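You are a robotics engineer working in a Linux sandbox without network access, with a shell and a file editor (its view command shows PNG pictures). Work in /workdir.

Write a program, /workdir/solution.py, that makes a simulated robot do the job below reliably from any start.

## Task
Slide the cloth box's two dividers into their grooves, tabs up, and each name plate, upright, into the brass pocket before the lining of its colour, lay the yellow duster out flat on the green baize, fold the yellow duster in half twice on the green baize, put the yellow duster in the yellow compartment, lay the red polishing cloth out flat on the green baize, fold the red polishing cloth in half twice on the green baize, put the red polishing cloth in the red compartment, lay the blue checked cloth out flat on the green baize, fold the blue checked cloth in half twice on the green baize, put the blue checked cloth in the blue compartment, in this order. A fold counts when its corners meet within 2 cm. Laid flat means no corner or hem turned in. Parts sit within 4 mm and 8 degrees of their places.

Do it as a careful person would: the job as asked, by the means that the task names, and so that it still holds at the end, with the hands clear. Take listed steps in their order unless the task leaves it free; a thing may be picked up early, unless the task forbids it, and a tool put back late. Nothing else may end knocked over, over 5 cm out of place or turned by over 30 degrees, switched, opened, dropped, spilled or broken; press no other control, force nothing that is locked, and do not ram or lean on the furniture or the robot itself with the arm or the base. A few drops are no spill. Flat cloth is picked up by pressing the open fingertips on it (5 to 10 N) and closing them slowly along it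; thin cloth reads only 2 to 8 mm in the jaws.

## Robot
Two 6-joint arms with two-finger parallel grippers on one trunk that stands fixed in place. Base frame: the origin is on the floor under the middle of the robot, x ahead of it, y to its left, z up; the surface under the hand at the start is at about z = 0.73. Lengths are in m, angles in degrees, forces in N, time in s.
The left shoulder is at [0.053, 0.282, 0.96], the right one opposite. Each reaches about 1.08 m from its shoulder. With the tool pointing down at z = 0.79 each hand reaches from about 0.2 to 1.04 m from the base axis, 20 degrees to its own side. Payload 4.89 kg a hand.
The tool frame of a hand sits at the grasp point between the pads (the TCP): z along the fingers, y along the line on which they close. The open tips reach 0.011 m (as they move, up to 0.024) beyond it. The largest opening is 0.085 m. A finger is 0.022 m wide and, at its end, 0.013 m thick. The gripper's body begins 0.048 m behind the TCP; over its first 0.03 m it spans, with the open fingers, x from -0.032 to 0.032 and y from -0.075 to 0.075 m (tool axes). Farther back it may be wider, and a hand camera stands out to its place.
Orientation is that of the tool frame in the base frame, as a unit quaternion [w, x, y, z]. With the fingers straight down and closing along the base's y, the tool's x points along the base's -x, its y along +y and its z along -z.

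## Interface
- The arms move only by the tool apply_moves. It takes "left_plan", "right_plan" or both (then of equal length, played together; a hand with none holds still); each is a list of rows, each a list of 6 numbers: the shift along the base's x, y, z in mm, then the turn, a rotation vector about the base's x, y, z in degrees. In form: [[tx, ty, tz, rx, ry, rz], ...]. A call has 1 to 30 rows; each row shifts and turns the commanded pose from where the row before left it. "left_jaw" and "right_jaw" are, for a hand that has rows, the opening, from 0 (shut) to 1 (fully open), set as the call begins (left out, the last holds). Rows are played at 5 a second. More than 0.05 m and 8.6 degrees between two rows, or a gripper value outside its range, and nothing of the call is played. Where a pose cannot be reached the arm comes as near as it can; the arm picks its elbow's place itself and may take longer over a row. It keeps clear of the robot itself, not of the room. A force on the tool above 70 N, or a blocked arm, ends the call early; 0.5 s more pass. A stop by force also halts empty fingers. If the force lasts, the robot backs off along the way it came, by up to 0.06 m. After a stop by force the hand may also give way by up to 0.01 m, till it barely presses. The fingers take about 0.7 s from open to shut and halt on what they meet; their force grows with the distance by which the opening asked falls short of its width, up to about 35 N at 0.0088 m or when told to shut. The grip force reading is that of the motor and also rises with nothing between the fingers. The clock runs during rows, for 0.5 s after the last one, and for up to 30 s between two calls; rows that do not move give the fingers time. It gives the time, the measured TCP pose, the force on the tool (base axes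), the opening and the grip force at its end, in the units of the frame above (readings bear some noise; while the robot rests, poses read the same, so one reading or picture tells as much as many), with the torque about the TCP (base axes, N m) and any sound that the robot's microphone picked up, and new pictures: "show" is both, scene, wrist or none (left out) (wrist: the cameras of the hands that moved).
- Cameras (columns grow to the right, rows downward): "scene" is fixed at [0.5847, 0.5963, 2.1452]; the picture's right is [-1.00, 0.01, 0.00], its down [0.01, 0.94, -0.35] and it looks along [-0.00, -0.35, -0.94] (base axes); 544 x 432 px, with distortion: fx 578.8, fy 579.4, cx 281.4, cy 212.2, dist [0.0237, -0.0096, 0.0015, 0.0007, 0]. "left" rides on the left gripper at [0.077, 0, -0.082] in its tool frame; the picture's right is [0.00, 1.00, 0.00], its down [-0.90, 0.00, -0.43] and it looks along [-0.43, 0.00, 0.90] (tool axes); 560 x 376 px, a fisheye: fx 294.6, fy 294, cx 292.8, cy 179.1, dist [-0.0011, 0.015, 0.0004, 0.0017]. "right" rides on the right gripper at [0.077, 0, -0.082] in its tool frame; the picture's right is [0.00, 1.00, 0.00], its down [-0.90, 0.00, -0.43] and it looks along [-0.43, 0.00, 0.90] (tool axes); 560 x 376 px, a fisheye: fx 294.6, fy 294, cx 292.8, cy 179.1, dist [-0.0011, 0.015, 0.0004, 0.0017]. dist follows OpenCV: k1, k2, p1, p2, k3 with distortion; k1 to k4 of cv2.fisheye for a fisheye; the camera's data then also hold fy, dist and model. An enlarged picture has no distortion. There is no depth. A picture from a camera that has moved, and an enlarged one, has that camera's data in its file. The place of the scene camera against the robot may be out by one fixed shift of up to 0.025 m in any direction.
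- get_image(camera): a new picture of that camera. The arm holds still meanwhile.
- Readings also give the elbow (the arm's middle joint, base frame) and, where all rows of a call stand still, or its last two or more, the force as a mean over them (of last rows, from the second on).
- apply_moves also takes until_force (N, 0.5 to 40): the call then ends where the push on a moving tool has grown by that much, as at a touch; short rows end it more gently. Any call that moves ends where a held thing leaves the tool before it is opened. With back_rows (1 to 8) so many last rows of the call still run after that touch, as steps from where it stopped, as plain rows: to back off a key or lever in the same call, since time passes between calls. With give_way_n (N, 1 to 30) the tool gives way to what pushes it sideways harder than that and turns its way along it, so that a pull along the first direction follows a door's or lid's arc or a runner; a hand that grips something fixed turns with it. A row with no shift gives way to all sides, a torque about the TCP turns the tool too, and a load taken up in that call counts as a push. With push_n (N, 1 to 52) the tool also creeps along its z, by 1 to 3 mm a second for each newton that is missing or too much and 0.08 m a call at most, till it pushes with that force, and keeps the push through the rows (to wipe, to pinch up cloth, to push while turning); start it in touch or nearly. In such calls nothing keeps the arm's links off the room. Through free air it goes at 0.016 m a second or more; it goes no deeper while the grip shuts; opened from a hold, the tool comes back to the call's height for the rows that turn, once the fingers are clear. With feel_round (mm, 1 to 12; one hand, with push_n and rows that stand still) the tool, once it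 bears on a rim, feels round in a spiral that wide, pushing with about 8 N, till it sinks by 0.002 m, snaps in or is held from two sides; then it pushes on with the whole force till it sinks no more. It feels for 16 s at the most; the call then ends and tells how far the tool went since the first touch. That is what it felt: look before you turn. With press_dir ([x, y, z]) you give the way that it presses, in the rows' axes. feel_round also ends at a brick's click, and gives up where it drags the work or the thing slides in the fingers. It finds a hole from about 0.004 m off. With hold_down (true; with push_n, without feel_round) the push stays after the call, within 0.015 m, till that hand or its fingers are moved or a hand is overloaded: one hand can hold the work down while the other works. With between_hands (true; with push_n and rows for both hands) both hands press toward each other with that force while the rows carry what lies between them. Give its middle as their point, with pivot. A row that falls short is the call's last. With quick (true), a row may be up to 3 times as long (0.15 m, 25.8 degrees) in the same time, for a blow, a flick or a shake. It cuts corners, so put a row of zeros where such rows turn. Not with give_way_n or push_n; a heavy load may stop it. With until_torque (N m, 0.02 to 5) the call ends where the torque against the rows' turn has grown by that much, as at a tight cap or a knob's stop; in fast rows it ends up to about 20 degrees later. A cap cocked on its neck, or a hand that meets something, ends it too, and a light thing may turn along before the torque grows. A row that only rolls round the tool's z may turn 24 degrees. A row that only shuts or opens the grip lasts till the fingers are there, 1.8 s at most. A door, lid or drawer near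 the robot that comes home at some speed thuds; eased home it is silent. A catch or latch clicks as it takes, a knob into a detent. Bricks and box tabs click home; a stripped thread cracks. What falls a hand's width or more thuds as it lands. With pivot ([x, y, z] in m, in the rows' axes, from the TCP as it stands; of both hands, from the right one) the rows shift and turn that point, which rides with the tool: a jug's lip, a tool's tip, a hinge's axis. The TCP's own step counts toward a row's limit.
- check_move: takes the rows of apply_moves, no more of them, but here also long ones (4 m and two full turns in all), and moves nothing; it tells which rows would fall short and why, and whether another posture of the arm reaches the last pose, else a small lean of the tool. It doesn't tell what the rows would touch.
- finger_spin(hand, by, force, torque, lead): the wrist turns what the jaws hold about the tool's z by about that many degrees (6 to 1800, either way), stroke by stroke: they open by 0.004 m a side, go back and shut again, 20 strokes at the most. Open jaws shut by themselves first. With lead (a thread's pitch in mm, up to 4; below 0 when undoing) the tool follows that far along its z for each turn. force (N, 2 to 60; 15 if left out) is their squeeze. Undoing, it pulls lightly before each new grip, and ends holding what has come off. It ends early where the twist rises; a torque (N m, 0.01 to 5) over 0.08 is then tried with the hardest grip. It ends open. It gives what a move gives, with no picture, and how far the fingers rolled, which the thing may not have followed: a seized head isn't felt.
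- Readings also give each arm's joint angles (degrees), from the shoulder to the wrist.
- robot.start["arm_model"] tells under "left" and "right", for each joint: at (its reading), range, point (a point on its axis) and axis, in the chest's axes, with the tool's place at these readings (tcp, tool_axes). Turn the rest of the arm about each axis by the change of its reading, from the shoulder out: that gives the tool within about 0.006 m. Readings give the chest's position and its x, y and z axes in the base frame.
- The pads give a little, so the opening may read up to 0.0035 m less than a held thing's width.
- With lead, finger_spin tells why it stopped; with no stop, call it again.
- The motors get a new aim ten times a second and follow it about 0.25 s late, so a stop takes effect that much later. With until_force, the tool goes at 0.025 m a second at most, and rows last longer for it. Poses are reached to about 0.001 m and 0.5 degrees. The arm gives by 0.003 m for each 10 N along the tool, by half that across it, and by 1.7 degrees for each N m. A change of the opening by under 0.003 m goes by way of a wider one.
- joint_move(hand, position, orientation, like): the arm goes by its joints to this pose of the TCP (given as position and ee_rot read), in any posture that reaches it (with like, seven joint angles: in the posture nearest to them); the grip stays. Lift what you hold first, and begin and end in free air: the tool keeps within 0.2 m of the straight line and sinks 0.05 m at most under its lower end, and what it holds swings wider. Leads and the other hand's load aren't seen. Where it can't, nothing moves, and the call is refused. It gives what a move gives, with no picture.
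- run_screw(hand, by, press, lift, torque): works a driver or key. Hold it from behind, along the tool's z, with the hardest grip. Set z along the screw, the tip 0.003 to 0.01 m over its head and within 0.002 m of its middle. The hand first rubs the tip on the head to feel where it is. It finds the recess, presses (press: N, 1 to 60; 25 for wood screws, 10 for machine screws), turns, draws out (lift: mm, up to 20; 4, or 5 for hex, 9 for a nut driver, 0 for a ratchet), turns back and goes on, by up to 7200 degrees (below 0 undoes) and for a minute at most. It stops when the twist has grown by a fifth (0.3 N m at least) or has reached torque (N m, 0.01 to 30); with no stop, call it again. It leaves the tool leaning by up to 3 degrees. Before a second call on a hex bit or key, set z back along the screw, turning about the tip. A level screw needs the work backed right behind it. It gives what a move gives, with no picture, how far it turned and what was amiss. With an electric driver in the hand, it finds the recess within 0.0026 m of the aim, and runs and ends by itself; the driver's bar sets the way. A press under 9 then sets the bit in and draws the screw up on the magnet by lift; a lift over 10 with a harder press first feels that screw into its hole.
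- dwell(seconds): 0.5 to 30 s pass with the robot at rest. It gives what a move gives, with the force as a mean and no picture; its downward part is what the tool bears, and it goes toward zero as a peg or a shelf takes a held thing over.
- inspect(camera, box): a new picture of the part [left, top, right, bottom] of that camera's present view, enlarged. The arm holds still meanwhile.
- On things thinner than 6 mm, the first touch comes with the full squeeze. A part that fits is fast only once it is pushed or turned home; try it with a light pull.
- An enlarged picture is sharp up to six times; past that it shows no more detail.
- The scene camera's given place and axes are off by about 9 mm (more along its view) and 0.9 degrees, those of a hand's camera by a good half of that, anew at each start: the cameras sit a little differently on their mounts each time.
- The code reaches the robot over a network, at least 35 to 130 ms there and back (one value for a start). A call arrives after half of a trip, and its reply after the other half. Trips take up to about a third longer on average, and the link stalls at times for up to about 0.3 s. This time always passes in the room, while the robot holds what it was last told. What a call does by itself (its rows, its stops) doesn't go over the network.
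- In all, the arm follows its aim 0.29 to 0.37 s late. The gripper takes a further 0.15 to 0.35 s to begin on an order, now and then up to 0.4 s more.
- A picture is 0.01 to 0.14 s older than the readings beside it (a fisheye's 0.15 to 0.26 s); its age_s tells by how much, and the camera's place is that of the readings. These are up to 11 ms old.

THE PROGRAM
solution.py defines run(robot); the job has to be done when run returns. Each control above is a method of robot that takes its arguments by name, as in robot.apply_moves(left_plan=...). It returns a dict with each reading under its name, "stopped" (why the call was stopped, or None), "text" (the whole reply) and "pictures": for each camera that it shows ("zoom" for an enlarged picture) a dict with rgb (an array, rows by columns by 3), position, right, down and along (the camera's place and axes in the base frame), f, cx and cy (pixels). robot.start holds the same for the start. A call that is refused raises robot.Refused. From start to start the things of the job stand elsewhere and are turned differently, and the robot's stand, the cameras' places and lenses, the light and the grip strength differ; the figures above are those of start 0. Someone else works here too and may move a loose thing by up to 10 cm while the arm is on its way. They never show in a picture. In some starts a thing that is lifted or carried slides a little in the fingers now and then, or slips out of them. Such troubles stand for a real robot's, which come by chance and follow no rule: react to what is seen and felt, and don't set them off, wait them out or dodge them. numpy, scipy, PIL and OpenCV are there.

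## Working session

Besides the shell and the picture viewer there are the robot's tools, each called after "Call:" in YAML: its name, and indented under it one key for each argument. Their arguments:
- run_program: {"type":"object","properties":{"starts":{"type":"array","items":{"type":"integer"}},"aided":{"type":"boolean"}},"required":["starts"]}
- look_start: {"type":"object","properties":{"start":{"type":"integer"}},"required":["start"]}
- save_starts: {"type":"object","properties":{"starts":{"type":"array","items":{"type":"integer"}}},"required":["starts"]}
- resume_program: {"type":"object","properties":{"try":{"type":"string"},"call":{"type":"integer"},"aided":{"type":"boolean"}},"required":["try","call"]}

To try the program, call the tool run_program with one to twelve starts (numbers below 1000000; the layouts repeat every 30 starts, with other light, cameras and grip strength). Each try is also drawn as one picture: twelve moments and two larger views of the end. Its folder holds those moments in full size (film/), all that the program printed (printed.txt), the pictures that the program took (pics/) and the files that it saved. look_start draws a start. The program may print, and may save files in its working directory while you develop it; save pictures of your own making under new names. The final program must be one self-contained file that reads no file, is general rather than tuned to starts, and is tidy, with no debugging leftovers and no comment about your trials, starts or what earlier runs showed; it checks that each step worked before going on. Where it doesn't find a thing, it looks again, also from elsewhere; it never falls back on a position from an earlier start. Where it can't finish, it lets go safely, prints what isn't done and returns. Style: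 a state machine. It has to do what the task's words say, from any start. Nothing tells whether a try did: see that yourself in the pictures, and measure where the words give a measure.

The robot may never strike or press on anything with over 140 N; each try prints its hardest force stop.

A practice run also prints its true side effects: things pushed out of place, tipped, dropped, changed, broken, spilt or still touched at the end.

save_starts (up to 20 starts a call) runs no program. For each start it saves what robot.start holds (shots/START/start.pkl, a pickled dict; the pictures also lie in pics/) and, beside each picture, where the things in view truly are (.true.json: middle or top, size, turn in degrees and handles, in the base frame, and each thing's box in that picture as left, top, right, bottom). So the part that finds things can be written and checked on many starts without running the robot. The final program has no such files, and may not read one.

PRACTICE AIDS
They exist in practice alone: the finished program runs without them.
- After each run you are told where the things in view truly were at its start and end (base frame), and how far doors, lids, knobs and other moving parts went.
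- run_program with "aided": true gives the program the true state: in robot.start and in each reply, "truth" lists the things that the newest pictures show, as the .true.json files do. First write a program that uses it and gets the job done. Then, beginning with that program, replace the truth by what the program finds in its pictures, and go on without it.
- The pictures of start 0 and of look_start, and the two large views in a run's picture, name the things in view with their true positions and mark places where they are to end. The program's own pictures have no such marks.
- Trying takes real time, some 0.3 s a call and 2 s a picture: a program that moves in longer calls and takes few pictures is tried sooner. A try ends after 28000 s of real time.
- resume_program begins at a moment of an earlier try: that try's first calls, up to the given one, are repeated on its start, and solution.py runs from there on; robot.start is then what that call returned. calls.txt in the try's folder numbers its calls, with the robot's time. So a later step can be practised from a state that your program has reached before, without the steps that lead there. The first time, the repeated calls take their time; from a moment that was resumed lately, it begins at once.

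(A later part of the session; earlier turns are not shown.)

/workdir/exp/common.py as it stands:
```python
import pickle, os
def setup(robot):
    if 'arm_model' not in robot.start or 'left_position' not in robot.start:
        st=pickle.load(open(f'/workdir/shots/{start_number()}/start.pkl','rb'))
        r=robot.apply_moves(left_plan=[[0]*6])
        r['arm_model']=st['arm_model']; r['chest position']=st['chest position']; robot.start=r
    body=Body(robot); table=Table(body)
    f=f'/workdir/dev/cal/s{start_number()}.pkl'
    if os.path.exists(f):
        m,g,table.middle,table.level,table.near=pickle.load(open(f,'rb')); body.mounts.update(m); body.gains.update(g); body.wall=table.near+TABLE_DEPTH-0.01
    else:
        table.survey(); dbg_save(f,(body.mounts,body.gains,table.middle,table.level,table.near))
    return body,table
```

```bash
        others = [(cost, Grasp(hand, tool, width, None)) for hand in HANDS for cost, tool, width in holds[hand]]
        self.grasp = (cheapest(self.ways_to_seat(HANDS, holds.get, place, seats))
                      or cheapest([option for option in others if self.taking_over(option[1], seats)]) or cheapest(others))
        if not self.grasp:
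            return False
        hand, self.tool, width, _ = self.grasp
        dbg("pick", hand, width, bool(self.grasp.seat), self.tool.p, self.tool.r[:, 2], swing_and_twist((place * self.tool).r), len(others))  #DBG
        above, near, pose = self.approach_to(place * self.tool)
        advance = (tip_reach(width) - tip_reach(width + 0.012)) * pose.r[:, 2]
        self.table.bring(hand, above, width + 0.012, rest=1)
        body.travel({hand: [near]}, step=0.03, rest=1)
        if not body.follow({hand: [pose, pose.shifted(advance - 0.002 * UP)]}, step=0.004, until_force=3):
            body.shift({hand: at((pose.p - body.pose(hand).p).clip(-0.003, 0.003), -advance[2])})
        dbg("down", body.pose(hand).p - pose.p, body.force(hand))  #DBG
        if np.linalg.norm(body.pose(hand).p - pose.p) > 0.012:
            raise Trouble(f"the hand met something on its way down to the {part.name}")
        body.stay([hand], 1, jaw=0)
        body.shift({hand: 0.04 * UP}, step=0.008, until_force=12)
        if not self.is_held():
            raise Trouble(f"the {part.name} was not picked up")
        return True

    def nudge(self, place):
        """Draw the part with a fingertip down from what it leans on, or out to where there is more room."""
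        body, part = self.body, self.part
        normal, middle = place.r[:, 1] * np.sign(place.r[2, 1]), place(part.middle)
        shifts = [at(toward(angle) * far, 0) for angle in range(0, 360, 30) for far in (0.02, 0.035, 0.05)]
        holds = [(place * tool, width) for tool, width in self.any_holds() if (place * tool).r[2, 2] < -0.99]
        shift = at(unit(normal[:2]) * 0.04, 0) if not holds else max(shifts, key=lambda shift: sum(
            min(body.room(pose.shifted(shift + 0.02 * UP), width + 0.012), 0.012) for pose, width in holds))
        options = []
        for hand, yaw, aside in product(HANDS, (0, 45, -45, 90, -90), (0, 0.012, 0.022)):
            point = middle + unit(shift - normal * (shift @ normal)) * aside
            with suppress(Trouble):
                pose = body.stance(hand, point + (tip_reach(0) + 0.003) * UP, yaw)
                if min(body.room(pose.shifted(by), 0) for by in (0.003 * UP, shift + 0.003 * UP, 0.03 * UP)) > 0.002:
                    options.append((abs(yaw) / 90 + 20 * pose.r[2, 2] + 30 * aside + hypot(*pose.p - body.arms[hand].base), (hand, pose)))
        if not options:
            raise Trouble(f"there is no room to get at the {part.name}")
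        hand, pose = cheapest(options)
        dbg("nudge", hand, shift)  #DBG
        self.table.bring(hand, pose.shifted(CARRY * UP), 0.0, rest=1)
        body.travel({hand: [pose.shifted(0.03 * UP)]}, step=0.03)
        body.shift({hand: -0.04 * UP}, step=0.005, until_force=3)
        body.drag({hand: shift})

    def hand_over(self, other):
        """Pass the part to the other hand, which takes this grasp of it."""
        body, giver, taker = self.body, self.hand, other.hand
        pose = self.handing_place(giver, self.tool) * self.tool
        self.table.make_way(giver, pose)
        body.travel({giver: [self.table.raised(giver, body.pose(giver), 0.18), pose.shifted(0.07 * UP), pose]}, step=0.04, rest=1)
        goal = body.pose(giver) * self.tool.inverse() * other.tool
        self.table.send({taker: goal.shifted(-0.07 * goal.r[:, 2])}, {taker: other.width + 0.024}, rest=1)
        body.travel({taker: [goal]}, step=0.005, until_force=4)
        body.stay([taker], 1, jaw=0)
        if not body.loaded(taker):
            raise Trouble(f"the other hand missed the {self.part.name}")
        body.stay([giver], 1, jaw=self.grasp.width + 0.014)
        self.grasp, self.tool = other, other.tool
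        body.shift({giver: -0.07 * pose.r[:, 2]}, step=0.02)
E
cat > /tmp/ed3.py <<'E'
import sys; sys.path.insert(0,'/workdir/dev')
from ed import *
sub('c_','''        """Whether these points are over the table, at least so far from its edges."""
        low, high = self.bounds
        return bool(np.all(np.asarray(points) > low + margin) and np.all(np.asarray(points) < high - margin))
''','''        """Which of these points are over the table, at least so far from its edges."""
        (low, high), points = self.bounds, np.asarray(points)[..., :2]
        return np.all((points > low + margin) & (points < high - margin), axis=-1)
''')
sub('g_',"        return [(point, way) for point, way in places if self.table.supports([point - way * PINCH / 2, point + way * PINCH / 2], 0.003)]",
"        return [(point, way) for point, way in places\n                if all(self.table.supports([point - way * PINCH / 2, point + way * PINCH / 2], 0.003))]")
sub('d_',"        self.grasp = None\n        self.tool = None\n","        self.grasp = self.tool = None\n        self.rng = np.random.default_rng(0)\n")
sub('z_',"    PRESS = auto()\n","    PRESS = auto()\n    SEARCH = auto()\n    PICK_UP = auto()\n    HAND_OVER = auto()\n    LAY_DOWN = auto()\n")
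sub('z_',"        self.fitter = self.folder = None\n        self.setbacks = 0\n        self.astray = False\n","        self.fitter = self.folder = self.found = None\n        self.setbacks = self.searches = 0\n        self.astray = self.wedged = False\n")
sub('z_',"self.astray = isinstance(trouble, Astray) or state is State.FETCH or state is State.RECOVER and self.astray",
"self.astray = isinstance(trouble, Astray) or state in (State.FETCH, State.STOW) or state is State.RECOVER and self.astray")
sub('z_',"        self.setbacks = 0\n        return State.NEXT\n","        self.setbacks = self.searches = 0\n        return State.NEXT\n")
sub('z_',"        views = self.table.overview()\n","        views = self.table.first_views = self.table.overview()\n")
cut('z_',"    def next(self","    def free_seats",'''    def next(self):
        self.fitter = self.folder = None
        if not self.to_do:
            return State.LEAVE
        if isinstance(self.thing, Cloth):
            return State.FETCH
        self.fitter = Retriever(self.body, self.table, self.box, self.thing)
        return State.TAKE

''')
cut('z_',"    def take(self","    def fetch(self",'''    def take(self):
        block = self.blocks[self.thing]
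        block.stock(block.locate(), [part for part in self.to_do if self.blocks.get(part) is block])
        if self.thing not in block.parts:
            raise Astray(f"the {self.thing.name} is not in the {block.name}")
        self.fitter.take(block, self.free_seats())
        return State.GAUGE if self.fitter.grasp.width > self.thing.thickness else State.INSERT

    def gauge(self):
        self.fitter.gauge()
        return State.INSERT if self.fitter.sits_well() else State.LAY_DOWN

    def insert(self):
        self.fitter.approach()
        if not self.fitter.insert():
            raise Trouble(f"the {self.thing.name} did not go in")
        return State.PRESS

    def press(self):
        height = self.fitter.press_home()
        self.wedged = height > 0.002
        if abs(height) > 0.002 + 0.002 * (height < 0):
            raise Astray(f"the {self.thing.name} is not home in its seat")
        self.box.parts[self.thing] = self.fitter.grasp.seat
        self.box.put(self.box.place)
        dbg("SEATED", self.thing.name, height)  #DBG
        return self.finished()

    def search(self):
        self.searches += 1
        if self.searches > MOST_SEARCHES:
            return State.GIVE_UP
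        self.found = Finder(self.body, self.table, self.thing).find((0.0, 0.0, 0.0, 0.15)[self.searches % 4])
        if not self.found:
            return State.TAKE
        self.box.fit(self.table.last_views)
        if not self.wedged and self.fitter.is_in_seat(self.found[0]):
            return State.PRESS
        return State.PICK_UP

    def pick_up(self):
        place, top_known = self.found
        seats, self.wedged = self.free_seats() if top_known else [], False
        if not self.fitter.pick_up(place, seats):
            self.fitter.nudge(place)
            return State.SEARCH
        return State.GAUGE if self.fitter.grasp.seat else State.HAND_OVER

    def hand_over(self):
        other = self.fitter.taking_over(self.fitter.grasp, self.free_seats())
        if not other:
            return State.LAY_DOWN
        self.fitter.hand_over(other)
        return State.GAUGE

    def lay_down(self):
        self.fitter.lay_down()
        return State.SEARCH

''')
sub('z_',"MOST_LAYS = 45\n","MOST_LAYS = 45\nMOST_SEARCHES = 20\n")
cut('z_',"    def matched(self","    def give_up",'''    def matched(self, measure, mend, neat=NEAT):
        """Measure a fold, and mend it while that does good; tells whether its corners meet."""
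        gap = measure()
        for good_enough in (neat, MET - 0.003, MET):
            if not good_enough < gap < 0.05:
                break
            mend()
            gap, before = measure(), gap
            if before < gap <= MET:
                break
        return gap <= MET

    def fold_once(self):
        self.folder.fold_once()
        return State.FOLD_TWICE if self.matched(self.folder.first_gap, self.folder.match_first) else State.SPREAD

    def fold_twice(self):
        self.folder.fold_twice()
        return State.STOW if self.matched(self.folder.second_gap, self.folder.match_second) else State.SPREAD

    def stow(self):
        self.folder.stow()
        if not self.matched(self.folder.stowed_gap, self.folder.match_second, 0.012):
            if _S.get("lenient"): dbg("BADSTOW"); return self.finished()  #DBG
            raise Trouble(f"the {self.thing.name} does not lie well in its compartment")
        return self.finished()

    def recover(self):
        body = self.body
        if not self.box.place:
            return State.SURVEY
        if isinstance(self.thing, Cloth):
            self.thing.put_down()
            return State.FETCH if self.astray else State.SPREAD
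        if self.fitter.is_held():
            body.shift({self.fitter.hand: 0.05 * UP}, step=0.01)
            return State.GAUGE if self.fitter.grasp.seat and self.setbacks % 4 else State.LAY_DOWN
        for hand in HANDS:
            if body.loaded(hand):
                body.stay([hand], 1, jaw=body.opening(hand) + 0.012)
            body.follow({hand: [self.table.raised(hand, body.pose(hand))]}, step=0.02)
        self.table.untangle()
        return State.TAKE if self.thing in self.blocks[self.thing].parts and self.setbacks % 2 else State.SEARCH

''')
sub('z_','''        self.box.fit(self.table.last_views)
''','')
sub('z_',"Finder(self.body, self.table, self.thing)","Finder(self.body, self.table, self.box, self.thing)")
sub('dd',"    def __init__(self, body, table, part):\n        self.body, self.table, self.part = body, table, part\n        self.rng = np.random.default_rng(0)\n","    def __init__(self, body, table, box, part):\n        self.body, self.table, self.box, self.part = body, table, box, part\n        self.rng = np.random.default_rng(0)\n")
sub('dd',"        self.clues = [(view, self.evidence(view)) for view in self.table.overview(ahead)]\n","        views = self.table.overview(ahead)\n        self.box.fit(views)\n        self.clues = [(view, self.evidence(view)) for view in views]\n")
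sub('dd','''    def any_holds(self):''','''    def is_in_seat(self, place):
        """Whether the part, found at a place, has slid into the seat that it was meant for."""
        if not (self.grasp and self.grasp.seat):
            return False
        off = self.over_seat(0).inverse() * place
        return abs(off.r[1, 1]) > 0.98 and np.all(np.abs(off(self.part.middle) - self.part.middle) < (0.006, 0.005, 0.012))

    def any_holds(self):''')
sub('d_','''        body.stay([hand], 1, jaw=self.grasp.width + NARROWING[1][1])
        top = tips_at(self.over_seat(0)([0, 0, self.part.height]), body.pose(hand).r, 0)
        top = top.shifted(at(top.r[:, 0], 0) * np.clip(top.r[2, 0] * 0.04, -0.008, 0.008))
        body.shift({hand: 0.05 * UP}, step=0.025)
''','''        top = tips_at(self.over_seat(0)([0, 0, self.part.height]), (self.over_seat(0) * self.tool).r, 0)
        top = top.shifted(at(top.r[:, 0], 0) * np.clip(top.r[2, 0] * 0.04, -0.008, 0.008))
        if self.is_held():
            body.stay([hand], 1, jaw=self.grasp.width + NARROWING[1][1])
            body.shift({hand: 0.05 * UP}, step=0.025)
        else:
            self.table.bring(hand, top.shifted(0.06 * UP), 0.0)
''')
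E
python3 /tmp/ed3.py
cat >> dev/dbg.py <<'E'
def dbg_found(finder, guess):
    place = finder.place_of(guess); part = finder.part; tiles = []
    T = _S.get("T", {}).get("divider" if "divider" in part.name else part.name) or []
    t = min(T, key=lambda t: np.linalg.norm(np.array(t["centre"]) - guess[:3]), default=None)
    dbg("found", np.round(guess[:3], 4), "tilt", round(float(np.degrees(np.arccos(abs(np.clip(place.r[2, 1], -1, 1))))), 1), "score", finder.rate(guess[None]), t and ("off", np.round((guess[:3] - t["centre"]) * 1000, 1).tolist(), t.get("tilt")))
    for view, w in finder.clues[-2:]:
        im = np.clip(view.rgb, 0, 255).astype(np.uint8).copy(); c = view.project(guess[:3]).astype(int); L = part.length / 2
        box = view.project(place([[-L, 0, 0], [L, 0, 0], [L, 0, part.height], [-L, 0, part.height]]))
        cv2.polylines(im, [np.round(box * 16).astype(np.int32)], True, (255, 0, 255), 1, cv2.LINE_AA, 4); cv2.line(im, tuple(box[0].astype(int)), tuple(box[1].astype(int)), (0, 255, 255), 1)
        tiles.append(cv2.getRectSubPix(im, (240, 240), tuple(map(float, c))))
    dbg_image("found", tiles[-1])
E
python3 build.py exp/e20.py; grep -n "plate" shots/0/pics/*left.true.json | head -5; python3 - <<'E'
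import json,glob
for t in json.load(open(glob.glob('/workdir/shots/0/pics/*scene.true.json')[0]))[:0] if False else []: pass
d=json.load(open(glob.glob('/workdir/shots/0/pics/*scene.true.json')[0]))
d=d if isinstance(d,list) else d.get('things',d)
for t in d:
    if 'plate' in t['name'] or 'divider' in t['name']: print(t)
E
```

```text
1:{"time_s": 0.0, "things": [{"name": "cloth box", "centre": [0.885, -0.061, 0.755], "size": [0.538, 0.205, 0.05], "yaw": -91.0, "tilt": 0, "foot_top_z": [0.73, 0.78], "box": [-3, 224, 267, 353]}, {"name": "divider", "centre": [0.816, -0.378, 0.768], "size": [0.006, 0.174, 0.066], "yaw": -88.0, "tilt": 0, "foot_top_z": [0.735, 0.801], "box": [-27, 207, 18, 283]}, {"name": "divider", "centre": [0.818, -0.422, 0.768], "size": [0.006, 0.174, 0.066], "yaw": -88.0, "tilt": 0, "foot_top_z": [0.735, 0.801], "box": [-36, 206, 7, 280]}, {"name": "red name plate", "centre": [0.58, -0.386, 0.766], "size": [0.07, 0.004, 0.064], "yaw": -109.0, "tilt": 0, "foot_top_z": [0.734, 0.798], "box": [-51, 132, -33, 154]}, {"name": "yellow name plate", "centre": [0.625, -0.402, 0.766], "size": [0.07, 0.004, 0.064], "yaw": -109.0, "tilt": 0, "foot_top_z": [0.734, 0.798], "box": [-51, 155, -30, 179]}, {"name": "blue name plate", "centre": [0.535, -0.37, 0.766], "size": [0.07, 0.004, 0.064], "yaw": -109.0, "tilt": 0, "foot_top_z": [0.734, 0.798], "box": [-49, 112, -36, 127]}, {"name": "yellow duster", "centre": [0.57, 0.346, 0.747], "corners": [[0.481, 0.345, 0.739], [0.613, 0.244, 0.731], [0.634, 0.4, 0.742], [0.531, 0.436, 0.731]], "top_z": 0.784, "box": [281, 19, 449, 162]}, {"name": "green baize", "top": [0.618, 0.04, 0.73], "size": [0.35, 0.305], "yaw": -90.0}, {"name": "yellow compartment", "top": [0.892, -0.061, 0.736], "size": [0.17, 0.175], "yaw": -91.0},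 {"name": "red polishing cloth", "centre": [0.835, 0.399, 0.746], "corners": [[0.736, 0.488, 0.74], [0.785, 0.297, 0.731], [0.934, 0.335, 0.733], [0.858, 0.473, 0.737]], "top_z": 0.777, "box": [319, 207, 451, 324]}, {"name": "red compartment", "top": [0.897, 0.115, 0.736], "size": [0.17, 0.175], "yaw": -91.0}, {"name": "blue checked cloth", "centre": [0.592, -0.246, 0.744], "corners": [[0.489, -0.289, 0.731], [0.686, -0.292, 0.734], [0.711, -0.264, 0.733], [0.461, -0.217, 0.737]], "top_z": 0.776, "box": [-35, 45, 32, 199]}, {"name": "blue compartment", "top": [0.888, -0.237, 0.736], "size": [0.17, 0.175], "yaw": -91.0}, {"name": "plate block", "centre": [0.58, -0.386, 0.74], "size": [0.09, 0.14, 0.02], "yaw": -109.0, "tilt": 0, "foot_top_z": [0.73, 0.75], "box": [-51, 90, -12, 178]}, {"name": "slotted block", "centre": [0.817, -0.4, 0.74], "size": [0.08, 0.2, 0.02], "yaw": -88.0, "tilt": 0, "foot_top_z": [0.73, 0.75], "box": [-31, 197, 17, 276]}]}
{'name': 'divider', 'centre': [0.816, -0.378, 0.768], 'size': [0.006, 0.174, 0.066], 'yaw': -88.0, 'tilt': 0, 'foot_top_z': [0.735, 0.801], 'box': [175, 55, 238, 70]}
{'name': 'divider', 'centre': [0.818, -0.422, 0.768], 'size': [0.006, 0.174, 0.066], 'yaw': -88.0, 'tilt': 0, 'foot_top_z': [0.735, 0.801], 'box': [175, 42, 238, 57]}
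{'name': 'red name plate', 'centre': [0.58, -0.386, 0.766], 'size': [0.07, 0.004, 0.064], 'yaw': -109.0, 'tilt': 0, 'foot_top_z': [0.734, 0.798], 'box': [286, 44, 295, 76]}
{'name': 'yellow name plate', 'centre': [0.625, -0.402, 0.766], 'size': [0.07, 0.004, 0.064], 'yaw': -109.0, 'tilt': 0, 'foot_top_z': [0.734, 0.798], 'box': [269, 39, 279, 71]}
{'name': 'blue name plate', 'centre': [0.535, -0.37, 0.766], 'size': [0.07, 0.004, 0.064], 'yaw': -109.0, 'tilt': 0, 'foot_top_z': [0.734, 0.798], 'box': [301, 49, 311, 80]}
{'name': 'plate block', 'centre': [0.58, -0.386, 0.74], 'size': [0.09, 0.14, 0.02], 'yaw': -109.0, 'tilt': 0, 'foot_top_z': [0.73, 0.75], 'box': [262, 46, 319, 88]}
```

```bash
cd /workdir && wc -l src/*.py && ls exp dev && cat build.py
```

```text
   415 src/a_geometry.py
   297 src/b_robot.py
   233 src/c_table.py
   450 src/d_things.py
   239 src/dd_stray.py
   159 src/e_outline.py
   284 src/f_pair.py
   232 src/g_cloth.py
   177 src/h_fold.py
   237 src/z_job.py
  2723 total
dev:
FF.pkl
__pycache__
boxmove.py
cal
cal0.pkl
cal7.pkl
dbg.py
ed.py
fake.py
fl.py
lay.py
lib.py
m3.py
mk_gains.py
mont.py
ms.py
samples.py
sumc.py
t_arm.py
t_arm2.py
t_b.py
t_blue.py
t_c.py
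t_cal.py
t_cal2.py
t_cloth.py
t_col.py
t_fold.py
t_g.py
t_land.py
t_m2.py
t_m3.py
t_meas.py
t_o.py
t_oak.py
t_prof.py
t_r.py
t_ridge.py
t_stow.py
t_top.py
views
vw.py
vz.py
vz2.py
xl.py

exp:
cl.py
cm.py
common.py
e1.py
e10.py
e11.py
e12.py
e13.py
e14.py
e15.py
e16.py
e17.py
e18.py
e19.py
e2.py
e20.py
e3.py
e4.py
e5.py
e6.py
e7.py
e8.py
e9.py
#!/usr/bin/env python3
"""build.py [experiment.py ...] : development build;  build.py final : the clean file"""
import sys,glob,re
args=sys.argv[1:]
parts=[open(f).read().rstrip('\n')+'\n' for f in sorted(glob.glob('/workdir/src/*.py'))]
src='\n\n'.join(parts)
hook="import sys; sys.path.insert(0, '/workdir/dev'); from dbg import *; from dbg import _S\n"
open('/workdir/dev/lib.py','w').write(hook+src)
if args==['final']:
    src=''.join(l for l in src.splitlines(True) if not l.rstrip().endswith('#DBG'))
    assert 'dbg' not in src.lower()
else:
    src=hook+src+''.join('\n\n'+open(a).read() for a in (['/workdir/exp/common.py']+args if args else []))
open('/workdir/solution.py','w').write(src)
compile(src,'solution.py','exec')
```

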